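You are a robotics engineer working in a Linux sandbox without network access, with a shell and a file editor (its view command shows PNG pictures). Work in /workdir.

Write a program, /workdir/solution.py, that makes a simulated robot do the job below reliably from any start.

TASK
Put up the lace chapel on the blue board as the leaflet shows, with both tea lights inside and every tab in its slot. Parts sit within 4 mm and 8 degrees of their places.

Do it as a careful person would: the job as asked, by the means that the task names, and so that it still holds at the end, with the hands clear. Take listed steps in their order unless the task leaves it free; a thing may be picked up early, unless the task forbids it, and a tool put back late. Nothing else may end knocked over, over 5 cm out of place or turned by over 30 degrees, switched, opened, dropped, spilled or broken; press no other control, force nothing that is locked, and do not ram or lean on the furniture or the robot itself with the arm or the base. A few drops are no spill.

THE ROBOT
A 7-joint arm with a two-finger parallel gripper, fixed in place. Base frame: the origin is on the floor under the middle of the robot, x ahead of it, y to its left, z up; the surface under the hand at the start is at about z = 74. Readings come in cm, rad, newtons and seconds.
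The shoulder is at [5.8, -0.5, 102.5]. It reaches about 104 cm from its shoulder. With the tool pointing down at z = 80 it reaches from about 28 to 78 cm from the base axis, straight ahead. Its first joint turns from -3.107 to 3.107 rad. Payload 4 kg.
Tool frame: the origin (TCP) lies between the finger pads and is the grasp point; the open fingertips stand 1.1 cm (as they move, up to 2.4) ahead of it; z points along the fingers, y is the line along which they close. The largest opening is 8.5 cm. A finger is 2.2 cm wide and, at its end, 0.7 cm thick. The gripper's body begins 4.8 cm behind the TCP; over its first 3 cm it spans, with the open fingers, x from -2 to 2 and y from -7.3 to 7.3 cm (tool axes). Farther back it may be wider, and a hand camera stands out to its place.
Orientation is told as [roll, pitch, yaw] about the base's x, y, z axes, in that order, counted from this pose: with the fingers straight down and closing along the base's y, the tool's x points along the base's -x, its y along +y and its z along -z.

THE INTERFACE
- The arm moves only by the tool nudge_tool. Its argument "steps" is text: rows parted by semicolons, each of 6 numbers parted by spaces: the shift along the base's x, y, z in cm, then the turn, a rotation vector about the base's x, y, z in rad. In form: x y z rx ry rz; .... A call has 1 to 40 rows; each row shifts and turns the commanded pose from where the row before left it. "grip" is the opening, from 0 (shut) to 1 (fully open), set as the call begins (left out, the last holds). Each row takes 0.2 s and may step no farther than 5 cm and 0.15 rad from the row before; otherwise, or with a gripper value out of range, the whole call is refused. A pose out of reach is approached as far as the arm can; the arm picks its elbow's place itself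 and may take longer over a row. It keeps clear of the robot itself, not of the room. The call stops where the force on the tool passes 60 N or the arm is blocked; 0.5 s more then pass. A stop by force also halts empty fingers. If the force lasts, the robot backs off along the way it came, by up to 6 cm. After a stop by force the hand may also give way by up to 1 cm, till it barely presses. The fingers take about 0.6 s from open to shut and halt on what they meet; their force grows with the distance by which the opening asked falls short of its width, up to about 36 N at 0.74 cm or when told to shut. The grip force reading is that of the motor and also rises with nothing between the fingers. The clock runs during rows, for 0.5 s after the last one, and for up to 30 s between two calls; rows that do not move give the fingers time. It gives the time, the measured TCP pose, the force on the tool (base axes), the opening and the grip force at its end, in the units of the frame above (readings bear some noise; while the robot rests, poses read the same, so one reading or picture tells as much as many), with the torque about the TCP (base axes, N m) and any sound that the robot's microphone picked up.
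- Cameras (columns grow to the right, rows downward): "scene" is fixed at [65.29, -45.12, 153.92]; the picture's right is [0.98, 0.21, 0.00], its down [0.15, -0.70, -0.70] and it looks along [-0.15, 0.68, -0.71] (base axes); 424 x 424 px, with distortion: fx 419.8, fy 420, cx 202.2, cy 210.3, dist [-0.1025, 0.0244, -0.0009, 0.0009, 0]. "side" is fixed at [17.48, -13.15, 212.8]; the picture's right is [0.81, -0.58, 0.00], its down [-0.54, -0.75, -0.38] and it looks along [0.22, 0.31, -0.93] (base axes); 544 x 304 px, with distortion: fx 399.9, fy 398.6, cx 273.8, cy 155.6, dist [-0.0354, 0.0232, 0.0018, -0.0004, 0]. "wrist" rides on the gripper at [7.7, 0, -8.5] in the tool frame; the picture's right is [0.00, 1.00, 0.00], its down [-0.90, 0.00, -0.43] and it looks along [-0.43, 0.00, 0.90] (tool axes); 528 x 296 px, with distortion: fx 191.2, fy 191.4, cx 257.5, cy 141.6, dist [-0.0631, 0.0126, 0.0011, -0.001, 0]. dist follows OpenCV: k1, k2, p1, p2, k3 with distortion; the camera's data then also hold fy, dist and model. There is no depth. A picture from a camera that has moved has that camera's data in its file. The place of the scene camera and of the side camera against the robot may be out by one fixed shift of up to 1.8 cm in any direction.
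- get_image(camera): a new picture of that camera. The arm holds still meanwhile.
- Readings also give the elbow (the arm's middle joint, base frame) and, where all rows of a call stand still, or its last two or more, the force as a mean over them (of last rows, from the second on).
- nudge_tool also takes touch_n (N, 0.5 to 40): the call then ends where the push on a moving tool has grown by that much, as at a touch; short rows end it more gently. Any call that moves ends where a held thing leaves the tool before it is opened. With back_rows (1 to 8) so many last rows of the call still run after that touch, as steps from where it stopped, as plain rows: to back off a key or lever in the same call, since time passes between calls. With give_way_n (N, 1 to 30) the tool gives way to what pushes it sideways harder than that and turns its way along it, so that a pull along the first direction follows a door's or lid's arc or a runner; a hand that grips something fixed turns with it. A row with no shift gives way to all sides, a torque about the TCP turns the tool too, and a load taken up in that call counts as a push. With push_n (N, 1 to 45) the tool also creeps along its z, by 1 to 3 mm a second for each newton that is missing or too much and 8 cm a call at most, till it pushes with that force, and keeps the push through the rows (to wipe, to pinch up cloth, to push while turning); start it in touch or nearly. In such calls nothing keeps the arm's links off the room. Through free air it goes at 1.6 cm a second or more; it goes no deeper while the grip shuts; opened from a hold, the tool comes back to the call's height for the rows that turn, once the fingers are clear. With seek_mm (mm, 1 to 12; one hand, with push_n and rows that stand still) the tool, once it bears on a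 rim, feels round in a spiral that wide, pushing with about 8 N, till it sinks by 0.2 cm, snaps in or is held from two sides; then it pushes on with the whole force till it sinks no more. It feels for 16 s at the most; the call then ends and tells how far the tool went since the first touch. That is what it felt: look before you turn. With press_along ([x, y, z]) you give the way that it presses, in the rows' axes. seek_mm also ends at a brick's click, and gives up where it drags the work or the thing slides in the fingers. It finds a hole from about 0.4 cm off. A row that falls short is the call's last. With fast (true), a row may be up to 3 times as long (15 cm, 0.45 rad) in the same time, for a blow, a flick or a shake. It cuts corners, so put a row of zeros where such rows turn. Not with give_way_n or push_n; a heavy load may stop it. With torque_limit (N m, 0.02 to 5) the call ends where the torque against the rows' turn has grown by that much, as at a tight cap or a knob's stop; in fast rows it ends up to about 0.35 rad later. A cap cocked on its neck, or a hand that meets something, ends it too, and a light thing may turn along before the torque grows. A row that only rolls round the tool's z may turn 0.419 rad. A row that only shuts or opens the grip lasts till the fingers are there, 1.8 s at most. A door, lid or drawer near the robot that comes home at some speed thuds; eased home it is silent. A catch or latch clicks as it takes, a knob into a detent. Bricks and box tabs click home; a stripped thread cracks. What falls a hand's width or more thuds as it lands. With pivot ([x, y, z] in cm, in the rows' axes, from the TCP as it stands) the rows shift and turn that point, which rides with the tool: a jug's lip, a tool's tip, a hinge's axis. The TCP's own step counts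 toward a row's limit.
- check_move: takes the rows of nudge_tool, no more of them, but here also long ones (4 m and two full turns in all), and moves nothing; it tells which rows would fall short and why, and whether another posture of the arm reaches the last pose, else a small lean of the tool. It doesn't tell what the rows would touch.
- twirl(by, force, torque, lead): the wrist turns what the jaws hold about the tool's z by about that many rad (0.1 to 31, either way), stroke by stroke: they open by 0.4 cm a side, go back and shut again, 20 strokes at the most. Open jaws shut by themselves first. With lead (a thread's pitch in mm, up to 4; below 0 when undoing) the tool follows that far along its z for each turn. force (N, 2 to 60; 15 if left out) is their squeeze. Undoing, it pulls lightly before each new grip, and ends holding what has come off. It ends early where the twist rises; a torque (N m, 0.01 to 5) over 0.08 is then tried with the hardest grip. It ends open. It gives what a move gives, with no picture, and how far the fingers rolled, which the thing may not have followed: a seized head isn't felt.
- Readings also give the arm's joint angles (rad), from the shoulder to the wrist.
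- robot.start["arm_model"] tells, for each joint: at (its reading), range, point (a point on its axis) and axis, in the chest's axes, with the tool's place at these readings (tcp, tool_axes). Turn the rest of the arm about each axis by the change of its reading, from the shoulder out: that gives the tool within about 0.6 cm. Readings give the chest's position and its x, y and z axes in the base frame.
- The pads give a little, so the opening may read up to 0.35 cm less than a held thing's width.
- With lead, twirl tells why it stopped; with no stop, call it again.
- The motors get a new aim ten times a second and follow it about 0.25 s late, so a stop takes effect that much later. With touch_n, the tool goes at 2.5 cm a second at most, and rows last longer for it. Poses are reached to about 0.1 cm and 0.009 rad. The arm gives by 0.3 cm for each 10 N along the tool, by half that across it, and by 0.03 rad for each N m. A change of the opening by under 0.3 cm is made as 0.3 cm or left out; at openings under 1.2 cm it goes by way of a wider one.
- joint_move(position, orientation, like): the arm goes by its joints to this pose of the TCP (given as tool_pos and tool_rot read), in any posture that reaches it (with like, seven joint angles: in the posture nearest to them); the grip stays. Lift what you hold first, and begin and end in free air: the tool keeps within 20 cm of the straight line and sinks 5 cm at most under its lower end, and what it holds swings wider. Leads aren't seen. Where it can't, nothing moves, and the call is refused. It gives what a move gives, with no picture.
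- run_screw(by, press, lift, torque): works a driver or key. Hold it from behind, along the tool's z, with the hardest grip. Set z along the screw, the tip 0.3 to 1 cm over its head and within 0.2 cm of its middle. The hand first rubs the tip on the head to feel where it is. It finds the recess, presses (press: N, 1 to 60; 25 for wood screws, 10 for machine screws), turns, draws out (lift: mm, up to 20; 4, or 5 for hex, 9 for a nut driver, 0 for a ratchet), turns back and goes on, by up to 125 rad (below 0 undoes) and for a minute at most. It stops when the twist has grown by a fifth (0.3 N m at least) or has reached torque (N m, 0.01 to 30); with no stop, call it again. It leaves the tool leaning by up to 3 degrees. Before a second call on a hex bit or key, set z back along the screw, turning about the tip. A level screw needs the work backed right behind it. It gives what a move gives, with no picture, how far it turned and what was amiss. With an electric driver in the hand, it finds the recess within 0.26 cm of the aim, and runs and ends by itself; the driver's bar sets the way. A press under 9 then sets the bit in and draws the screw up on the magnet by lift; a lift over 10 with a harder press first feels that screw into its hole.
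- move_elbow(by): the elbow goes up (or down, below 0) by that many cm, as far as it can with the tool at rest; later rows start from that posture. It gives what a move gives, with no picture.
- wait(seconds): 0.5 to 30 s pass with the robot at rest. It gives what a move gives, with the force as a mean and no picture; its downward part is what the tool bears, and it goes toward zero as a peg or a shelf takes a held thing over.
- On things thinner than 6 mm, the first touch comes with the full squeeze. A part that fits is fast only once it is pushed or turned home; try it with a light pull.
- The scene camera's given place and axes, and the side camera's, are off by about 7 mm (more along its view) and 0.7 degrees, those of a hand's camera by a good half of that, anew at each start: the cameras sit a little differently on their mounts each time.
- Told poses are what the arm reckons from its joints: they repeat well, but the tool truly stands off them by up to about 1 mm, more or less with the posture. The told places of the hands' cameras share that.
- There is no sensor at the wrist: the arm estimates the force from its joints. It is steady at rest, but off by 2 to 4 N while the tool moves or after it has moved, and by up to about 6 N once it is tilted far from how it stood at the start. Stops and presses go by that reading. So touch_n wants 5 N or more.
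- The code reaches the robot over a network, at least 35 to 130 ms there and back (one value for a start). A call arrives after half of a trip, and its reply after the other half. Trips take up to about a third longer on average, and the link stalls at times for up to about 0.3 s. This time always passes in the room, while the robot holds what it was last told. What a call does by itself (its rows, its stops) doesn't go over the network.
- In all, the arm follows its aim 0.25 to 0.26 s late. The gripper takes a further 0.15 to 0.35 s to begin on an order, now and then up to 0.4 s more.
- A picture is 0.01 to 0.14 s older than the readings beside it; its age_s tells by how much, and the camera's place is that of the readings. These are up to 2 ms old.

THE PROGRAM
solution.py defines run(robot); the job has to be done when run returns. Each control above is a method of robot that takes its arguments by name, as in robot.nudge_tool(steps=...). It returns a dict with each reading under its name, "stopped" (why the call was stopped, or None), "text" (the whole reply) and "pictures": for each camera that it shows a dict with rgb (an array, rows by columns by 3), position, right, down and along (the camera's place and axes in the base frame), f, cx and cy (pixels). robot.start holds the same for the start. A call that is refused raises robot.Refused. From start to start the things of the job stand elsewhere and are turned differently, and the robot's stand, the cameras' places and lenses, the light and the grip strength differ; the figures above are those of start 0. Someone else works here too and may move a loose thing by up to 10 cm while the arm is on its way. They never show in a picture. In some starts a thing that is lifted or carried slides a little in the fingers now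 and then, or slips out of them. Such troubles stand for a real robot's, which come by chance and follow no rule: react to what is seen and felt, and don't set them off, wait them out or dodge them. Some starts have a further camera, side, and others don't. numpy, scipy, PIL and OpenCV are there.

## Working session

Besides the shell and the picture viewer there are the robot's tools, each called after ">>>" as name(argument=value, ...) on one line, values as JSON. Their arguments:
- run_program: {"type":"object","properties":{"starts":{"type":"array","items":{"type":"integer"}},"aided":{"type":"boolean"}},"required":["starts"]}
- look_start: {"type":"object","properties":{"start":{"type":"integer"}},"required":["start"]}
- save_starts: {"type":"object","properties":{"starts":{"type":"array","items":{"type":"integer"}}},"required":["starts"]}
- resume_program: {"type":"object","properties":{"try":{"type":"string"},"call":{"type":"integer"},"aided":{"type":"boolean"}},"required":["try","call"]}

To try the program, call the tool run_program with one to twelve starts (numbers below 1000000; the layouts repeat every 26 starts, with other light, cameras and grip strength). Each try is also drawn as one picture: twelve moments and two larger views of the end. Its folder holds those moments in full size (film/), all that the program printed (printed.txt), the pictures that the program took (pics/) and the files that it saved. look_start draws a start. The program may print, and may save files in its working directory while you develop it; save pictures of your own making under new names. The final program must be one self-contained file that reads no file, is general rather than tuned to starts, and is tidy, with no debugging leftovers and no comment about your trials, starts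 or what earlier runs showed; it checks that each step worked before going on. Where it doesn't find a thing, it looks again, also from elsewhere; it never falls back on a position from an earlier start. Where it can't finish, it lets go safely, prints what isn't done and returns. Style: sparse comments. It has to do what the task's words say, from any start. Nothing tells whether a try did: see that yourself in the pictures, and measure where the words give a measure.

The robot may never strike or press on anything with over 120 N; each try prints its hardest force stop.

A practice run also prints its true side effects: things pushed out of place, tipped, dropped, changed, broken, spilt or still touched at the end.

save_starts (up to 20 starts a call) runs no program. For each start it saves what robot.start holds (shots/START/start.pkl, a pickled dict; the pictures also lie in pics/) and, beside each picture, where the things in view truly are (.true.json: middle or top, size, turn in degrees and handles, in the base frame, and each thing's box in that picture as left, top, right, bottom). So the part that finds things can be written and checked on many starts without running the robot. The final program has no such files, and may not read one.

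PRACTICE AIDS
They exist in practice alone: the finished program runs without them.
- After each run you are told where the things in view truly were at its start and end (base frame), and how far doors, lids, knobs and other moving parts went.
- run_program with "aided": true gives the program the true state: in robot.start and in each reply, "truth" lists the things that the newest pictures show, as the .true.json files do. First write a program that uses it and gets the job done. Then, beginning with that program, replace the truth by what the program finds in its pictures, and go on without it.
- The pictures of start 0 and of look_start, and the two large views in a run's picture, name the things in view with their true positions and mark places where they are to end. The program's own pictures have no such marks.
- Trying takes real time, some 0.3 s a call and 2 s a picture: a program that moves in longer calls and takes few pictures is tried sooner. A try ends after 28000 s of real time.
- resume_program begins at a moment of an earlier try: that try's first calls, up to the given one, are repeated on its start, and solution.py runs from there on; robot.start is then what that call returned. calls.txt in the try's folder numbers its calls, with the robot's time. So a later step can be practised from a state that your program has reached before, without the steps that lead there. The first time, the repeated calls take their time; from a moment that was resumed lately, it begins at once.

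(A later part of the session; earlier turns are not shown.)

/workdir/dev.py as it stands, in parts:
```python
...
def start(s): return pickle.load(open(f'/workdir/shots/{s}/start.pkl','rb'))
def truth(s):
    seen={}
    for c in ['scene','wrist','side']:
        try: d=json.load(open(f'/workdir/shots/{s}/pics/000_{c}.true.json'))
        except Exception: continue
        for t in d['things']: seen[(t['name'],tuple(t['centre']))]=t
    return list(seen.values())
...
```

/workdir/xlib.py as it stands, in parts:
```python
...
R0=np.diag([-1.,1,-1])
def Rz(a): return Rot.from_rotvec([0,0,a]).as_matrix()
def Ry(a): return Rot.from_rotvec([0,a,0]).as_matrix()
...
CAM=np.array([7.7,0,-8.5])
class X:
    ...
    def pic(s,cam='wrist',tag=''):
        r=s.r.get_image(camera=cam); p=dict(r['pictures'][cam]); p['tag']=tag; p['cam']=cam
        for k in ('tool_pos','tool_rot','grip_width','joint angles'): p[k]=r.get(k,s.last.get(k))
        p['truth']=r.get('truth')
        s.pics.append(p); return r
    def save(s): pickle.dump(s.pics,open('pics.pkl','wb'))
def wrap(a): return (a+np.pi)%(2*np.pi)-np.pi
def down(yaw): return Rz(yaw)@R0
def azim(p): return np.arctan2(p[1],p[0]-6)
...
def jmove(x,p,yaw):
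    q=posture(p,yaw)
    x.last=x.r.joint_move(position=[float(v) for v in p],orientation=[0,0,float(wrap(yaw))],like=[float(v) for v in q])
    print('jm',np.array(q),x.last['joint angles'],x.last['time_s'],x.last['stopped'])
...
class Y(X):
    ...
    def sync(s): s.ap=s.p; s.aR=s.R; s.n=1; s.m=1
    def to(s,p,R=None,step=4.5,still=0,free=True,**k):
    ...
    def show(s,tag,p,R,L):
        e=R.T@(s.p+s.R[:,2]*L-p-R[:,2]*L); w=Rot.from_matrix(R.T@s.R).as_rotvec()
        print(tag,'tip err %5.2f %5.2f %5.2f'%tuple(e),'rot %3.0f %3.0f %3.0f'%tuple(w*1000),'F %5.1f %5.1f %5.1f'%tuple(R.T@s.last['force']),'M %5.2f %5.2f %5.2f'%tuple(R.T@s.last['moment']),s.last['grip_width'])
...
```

View /workdir/v/a.png

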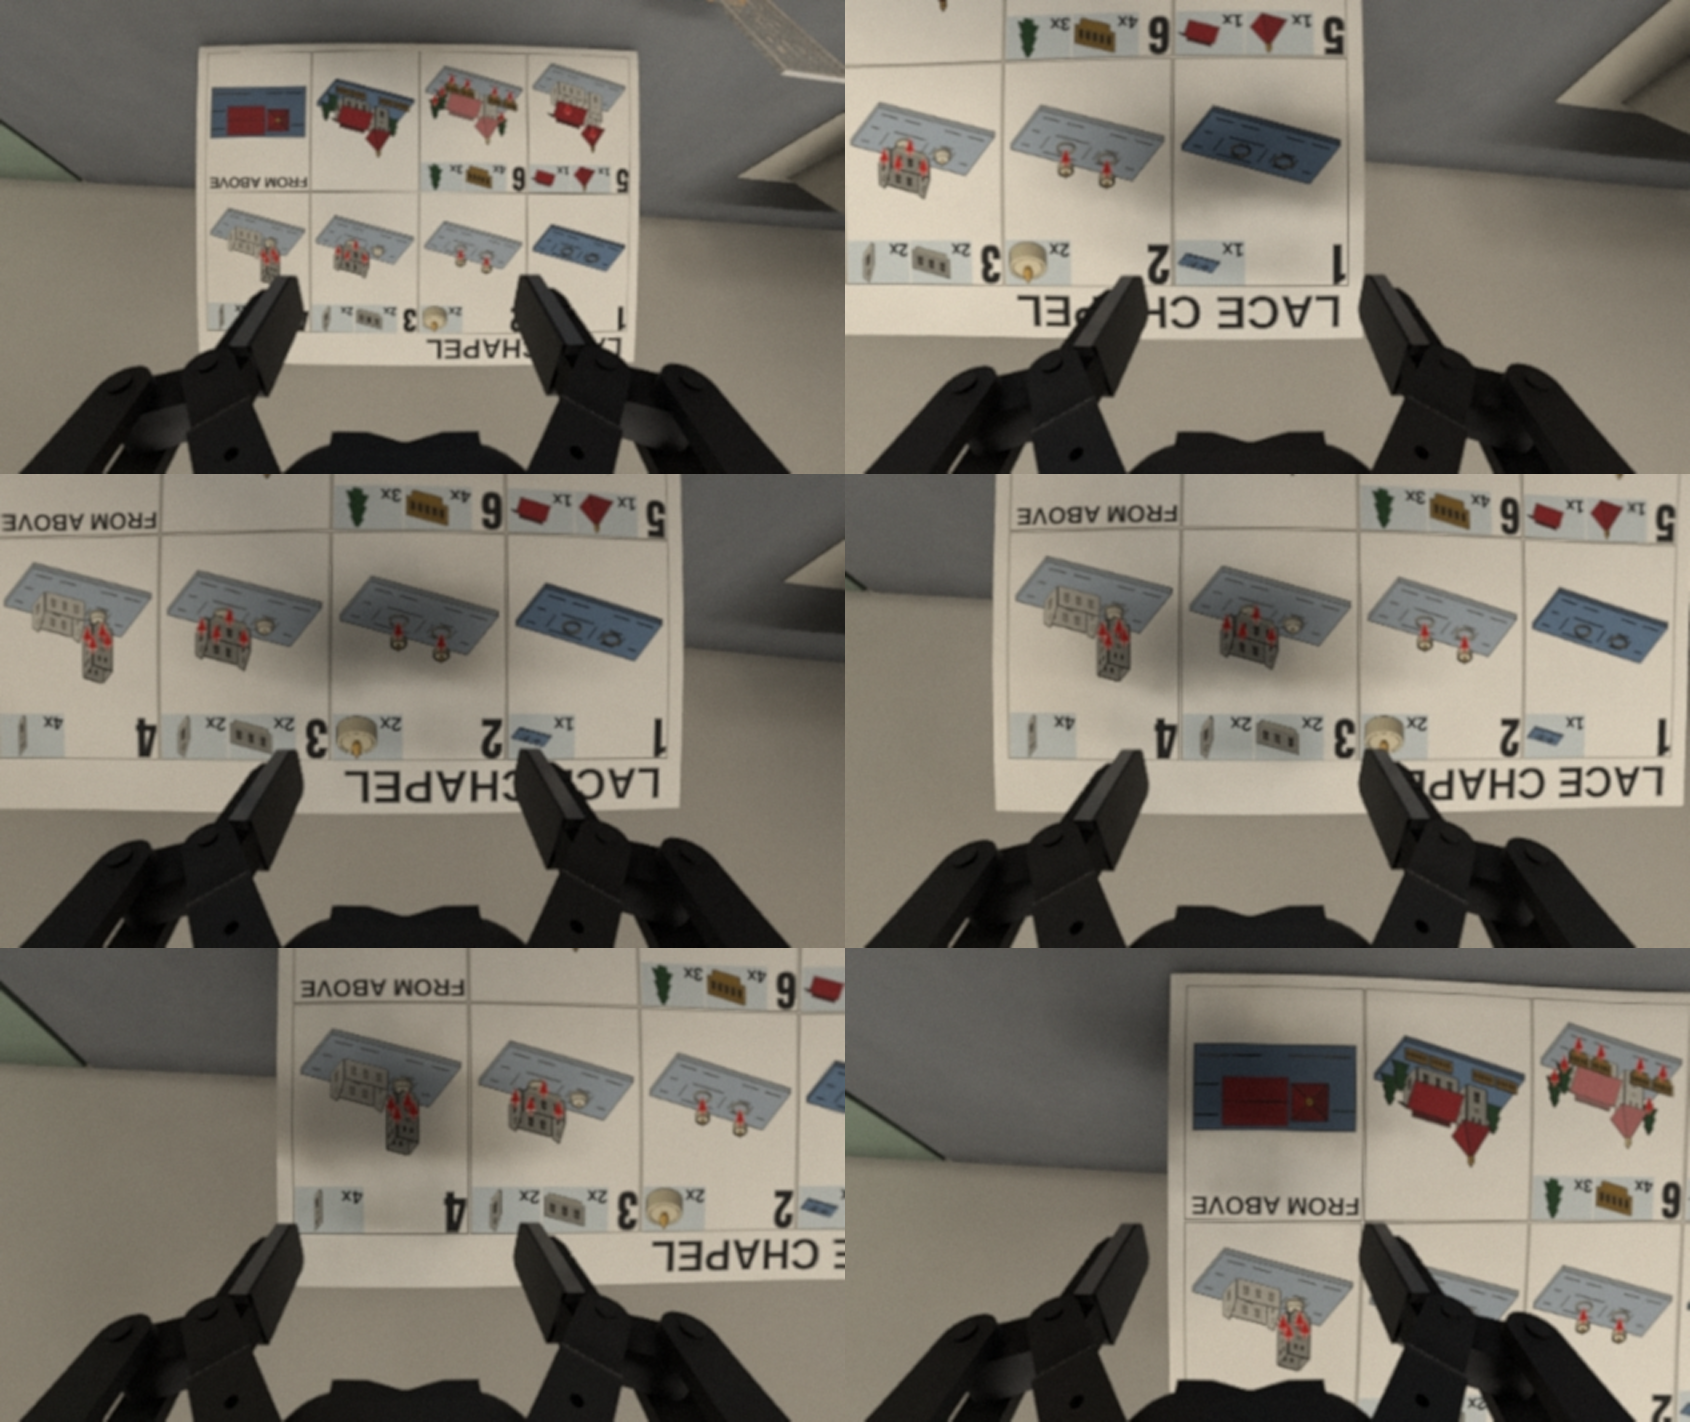

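View /workdir/v/b.png

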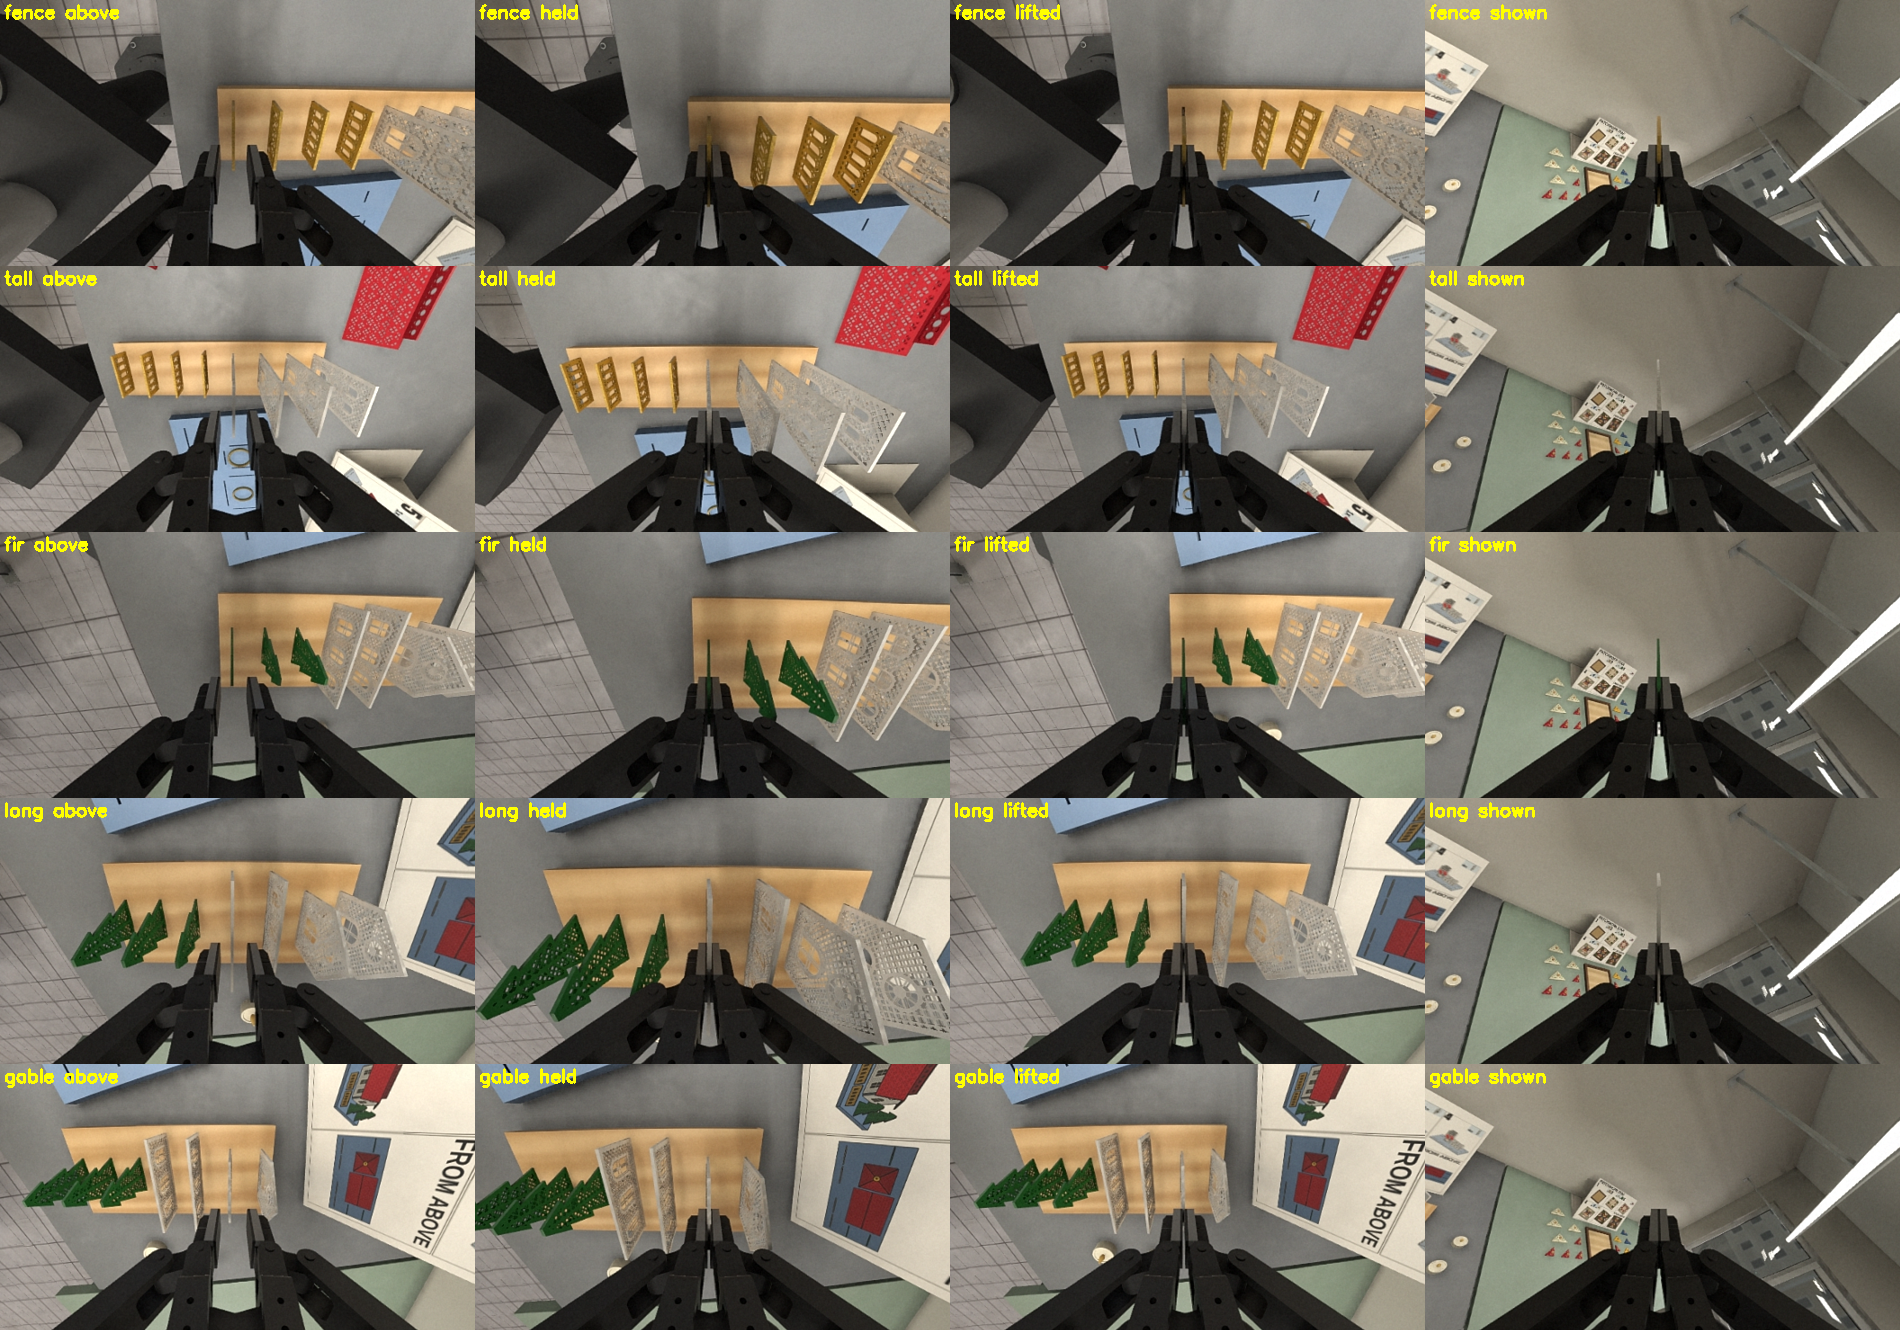

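View /workdir/v/c.png

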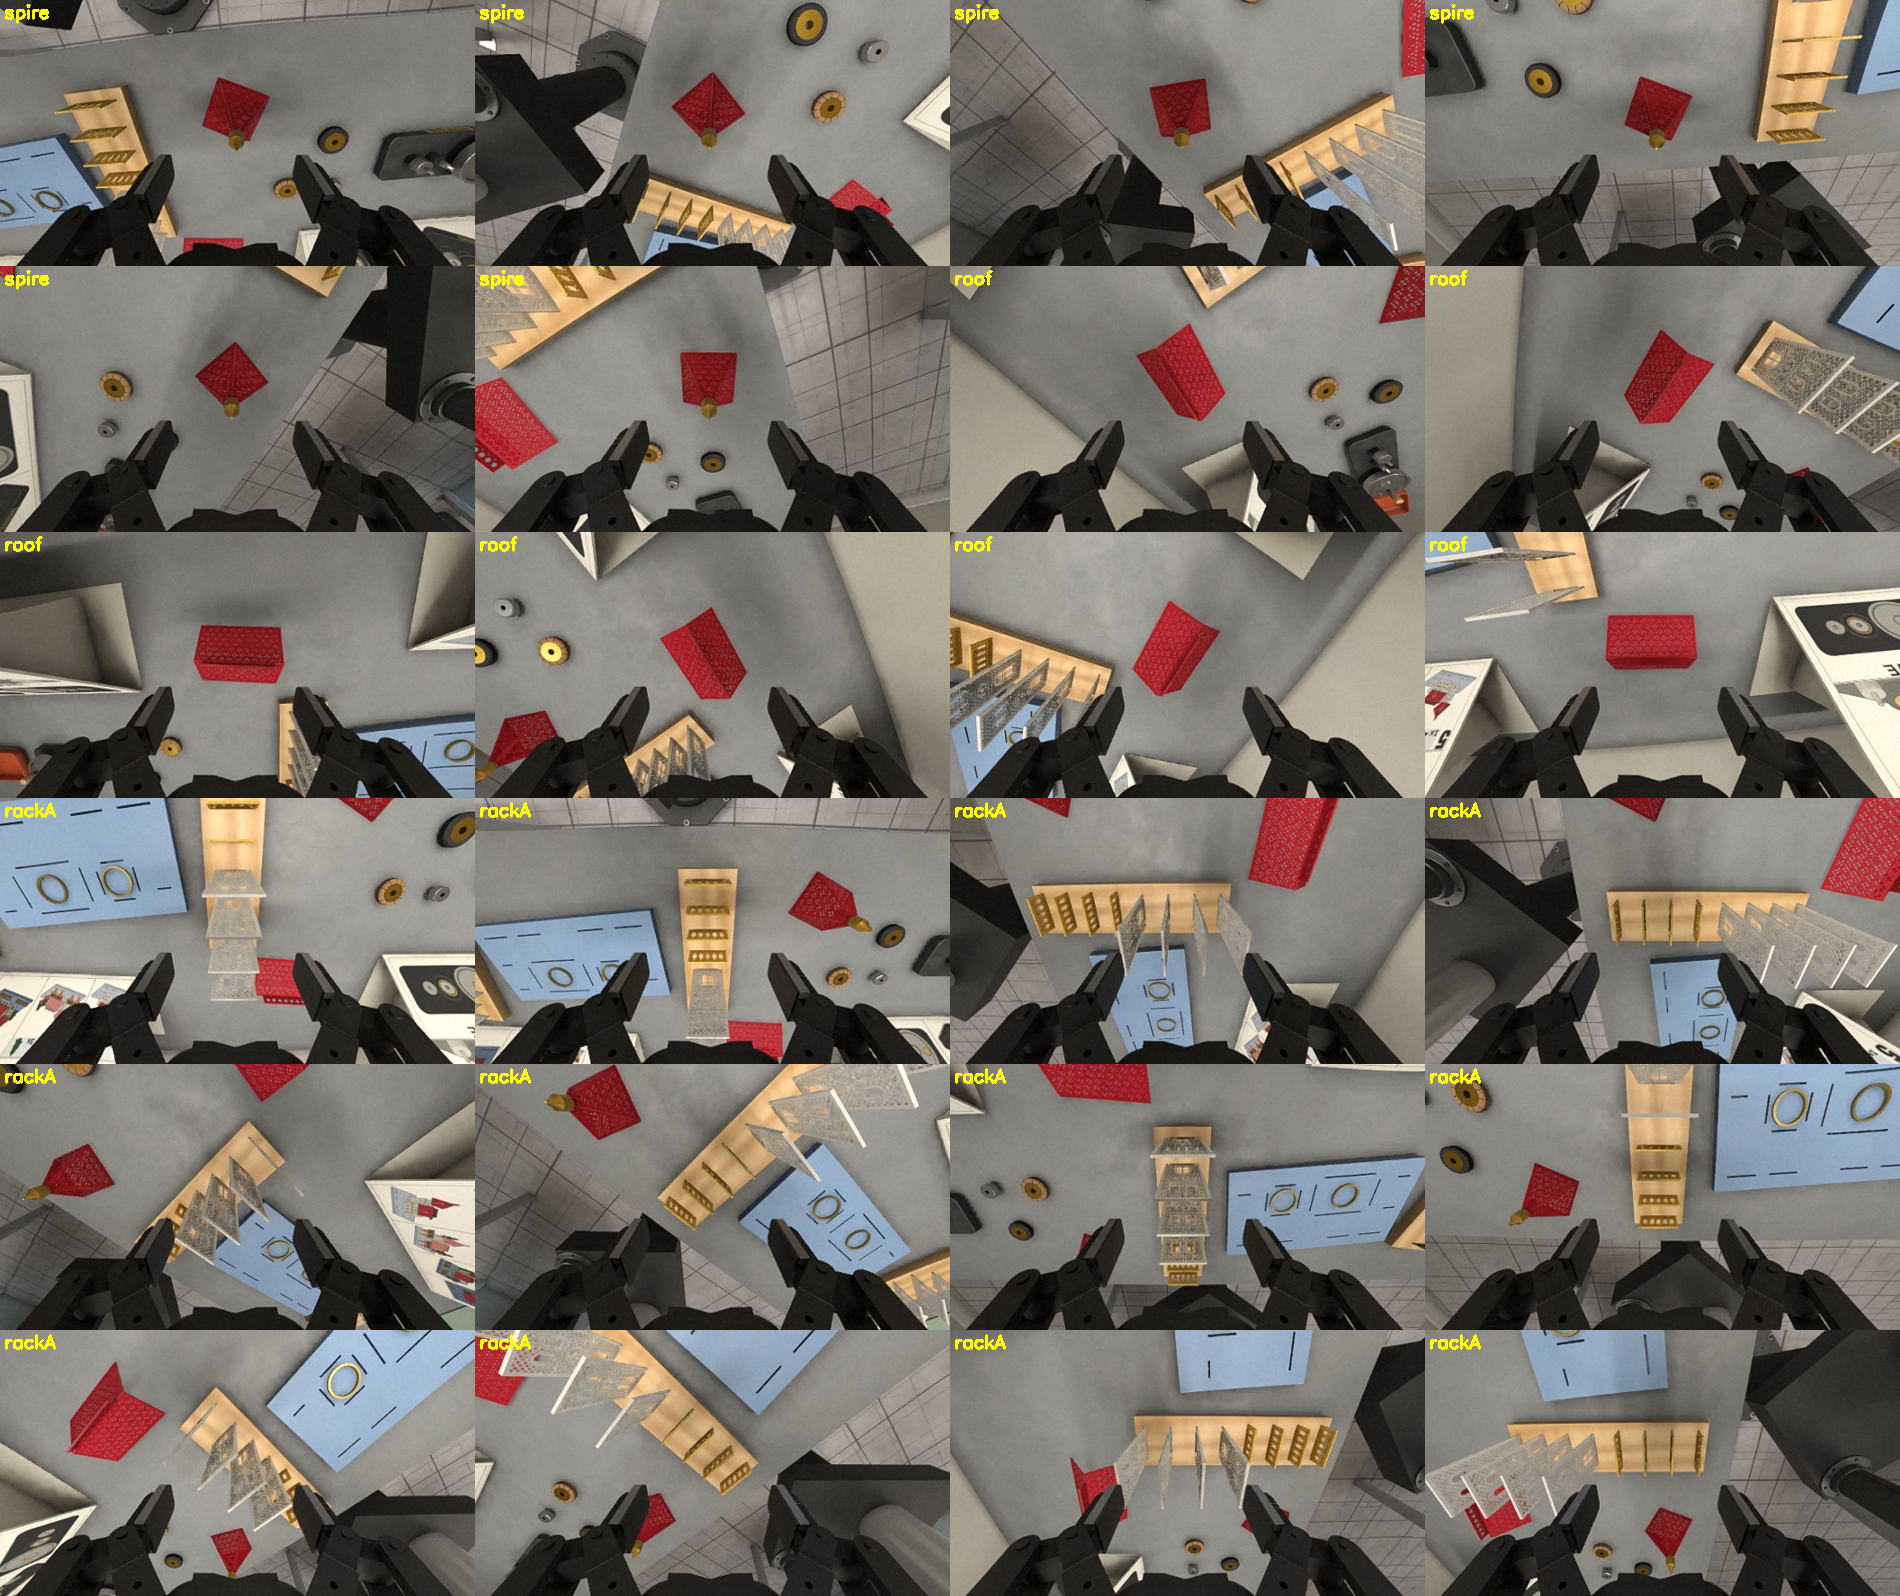

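```bash
cd /workdir && python3 -c "
from dev import *
for t in truth(3)[:3]: print(t)
" && cat > body.py <<'EOF'
def survey(x):
    first=True
    for az in (60,25,-10,-45):
        a=np.radians(az); R=Rz(a)@Ry(-np.radians(32))@Rz(np.pi)@R0
        p=np.array([6+42*np.cos(a),42*np.sin(a),128])-R@CAM
        if first:
            q=x.p+[0,0,10]; jmove(x,q,azim(q)+np.pi); x.sync(); first=False
        x.to(p,R,grip=1); x.pic('wrist','survey')
def run(robot):
    x=Y(robot); T=list(robot.start['truth'])
    survey(x)
    for p in x.pics: T+=p['truth'] or []
    S={}
    for t in T: S[(t['name'],tuple(t['centre']))]=t
    get=lambda n:sorted([np.array(c) for (m,c) in S if n in m],key=lambda c:np.hypot(c[0]-6,c[1]))
    F,W=get('fence'),get('tall')
    P=np.array(F+W)[:,:2]; d=np.linalg.svd(P-P.mean(0))[2][0]; yaw=np.arctan2(d[1],d[0])+np.pi/2
    for name,c,z in (('fence',F[1],78.6),('tall',W[0],87.0)):
        if abs(wrap(yaw-azim(c)-np.pi))>np.pi/2: yaw+=np.pi
        R=down(yaw); g=np.r_[c[:2],z]; L=z-74.6
        x.to(np.r_[c[:2],100],R,grip=1.5/8.5); x.to(g+4*Z); x.pic('wrist',name+' above'); x.to(g,R,step=1); x.show('open',g,R,L)
        x.to(g,grip=0,free=False); x.show('shut',g,R,L); x.pic('wrist',name+' held')
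        tip=lambda:x.p+x.R[:,2]*L
        for b in (0,.06,-.06,.1,-.1,.15,-.15,.2,-.2,0):
            ref=tip(); x.to(x.ap+4*Z,step=1,free=False); x.pic('wrist',name+' lifted')
            for off in (b,0,0,0):
                want=ref+R[:,1]*off+1.6*Z
                x.to(x.ap+want-tip(),free=False); f0=x.last['force'][2]; log=[]; ok=True
                for h in (1.35,1.15,1.0,.85,.7,.4,0):
                    x.to(x.ap+Z*(ref[2]+h-tip()[2]),free=False); e=R.T@(tip()-ref); log.append('%.2f:%.2f F%.0f'%(-e[2],e[1],x.last['force'][2]-f0))
                    if x.last['force'][2]-f0>6 and h>.2: ok=False; break
                print(name,off,'dx %.2f'%e[0],ok,' | '.join(log))
                if ok: break
                x.to(x.ap+2*Z,free=False)
            if not ok: break
        x.pic('wrist',name+' end')
        x.to(x.ap,grip=1.5/8.5,free=False); x.to(np.r_[x.ap[:2],100])
    x.save()
EOF
cat xlib.py body.py > solution.py
```

```text
{'name': 'blue slotted board', 'centre': [49.2, 28.7, 75.1], 'size': [32.0, 17.0, 2.2], 'yaw': -65.0, 'tilt': 0, 'foot_top_z': [74.0, 76.2], 'box': [249, 149, 327, 218]}
{'name': 'lace fence', 'centre': [24.2, 39.3, 76.8], 'size': [5.8, 0.2, 4.2], 'yaw': -45.0, 'tilt': 0, 'foot_top_z': [74.6, 78.9], 'box': [195, 207, 210, 210]}
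{'name': 'lace fence', 'centre': [26.9, 42.0, 76.8], 'size': [5.8, 0.2, 4.2], 'yaw': -45.0, 'tilt': 0, 'foot_top_z': [74.6, 78.9], 'box': [196, 196, 208, 200]}
```

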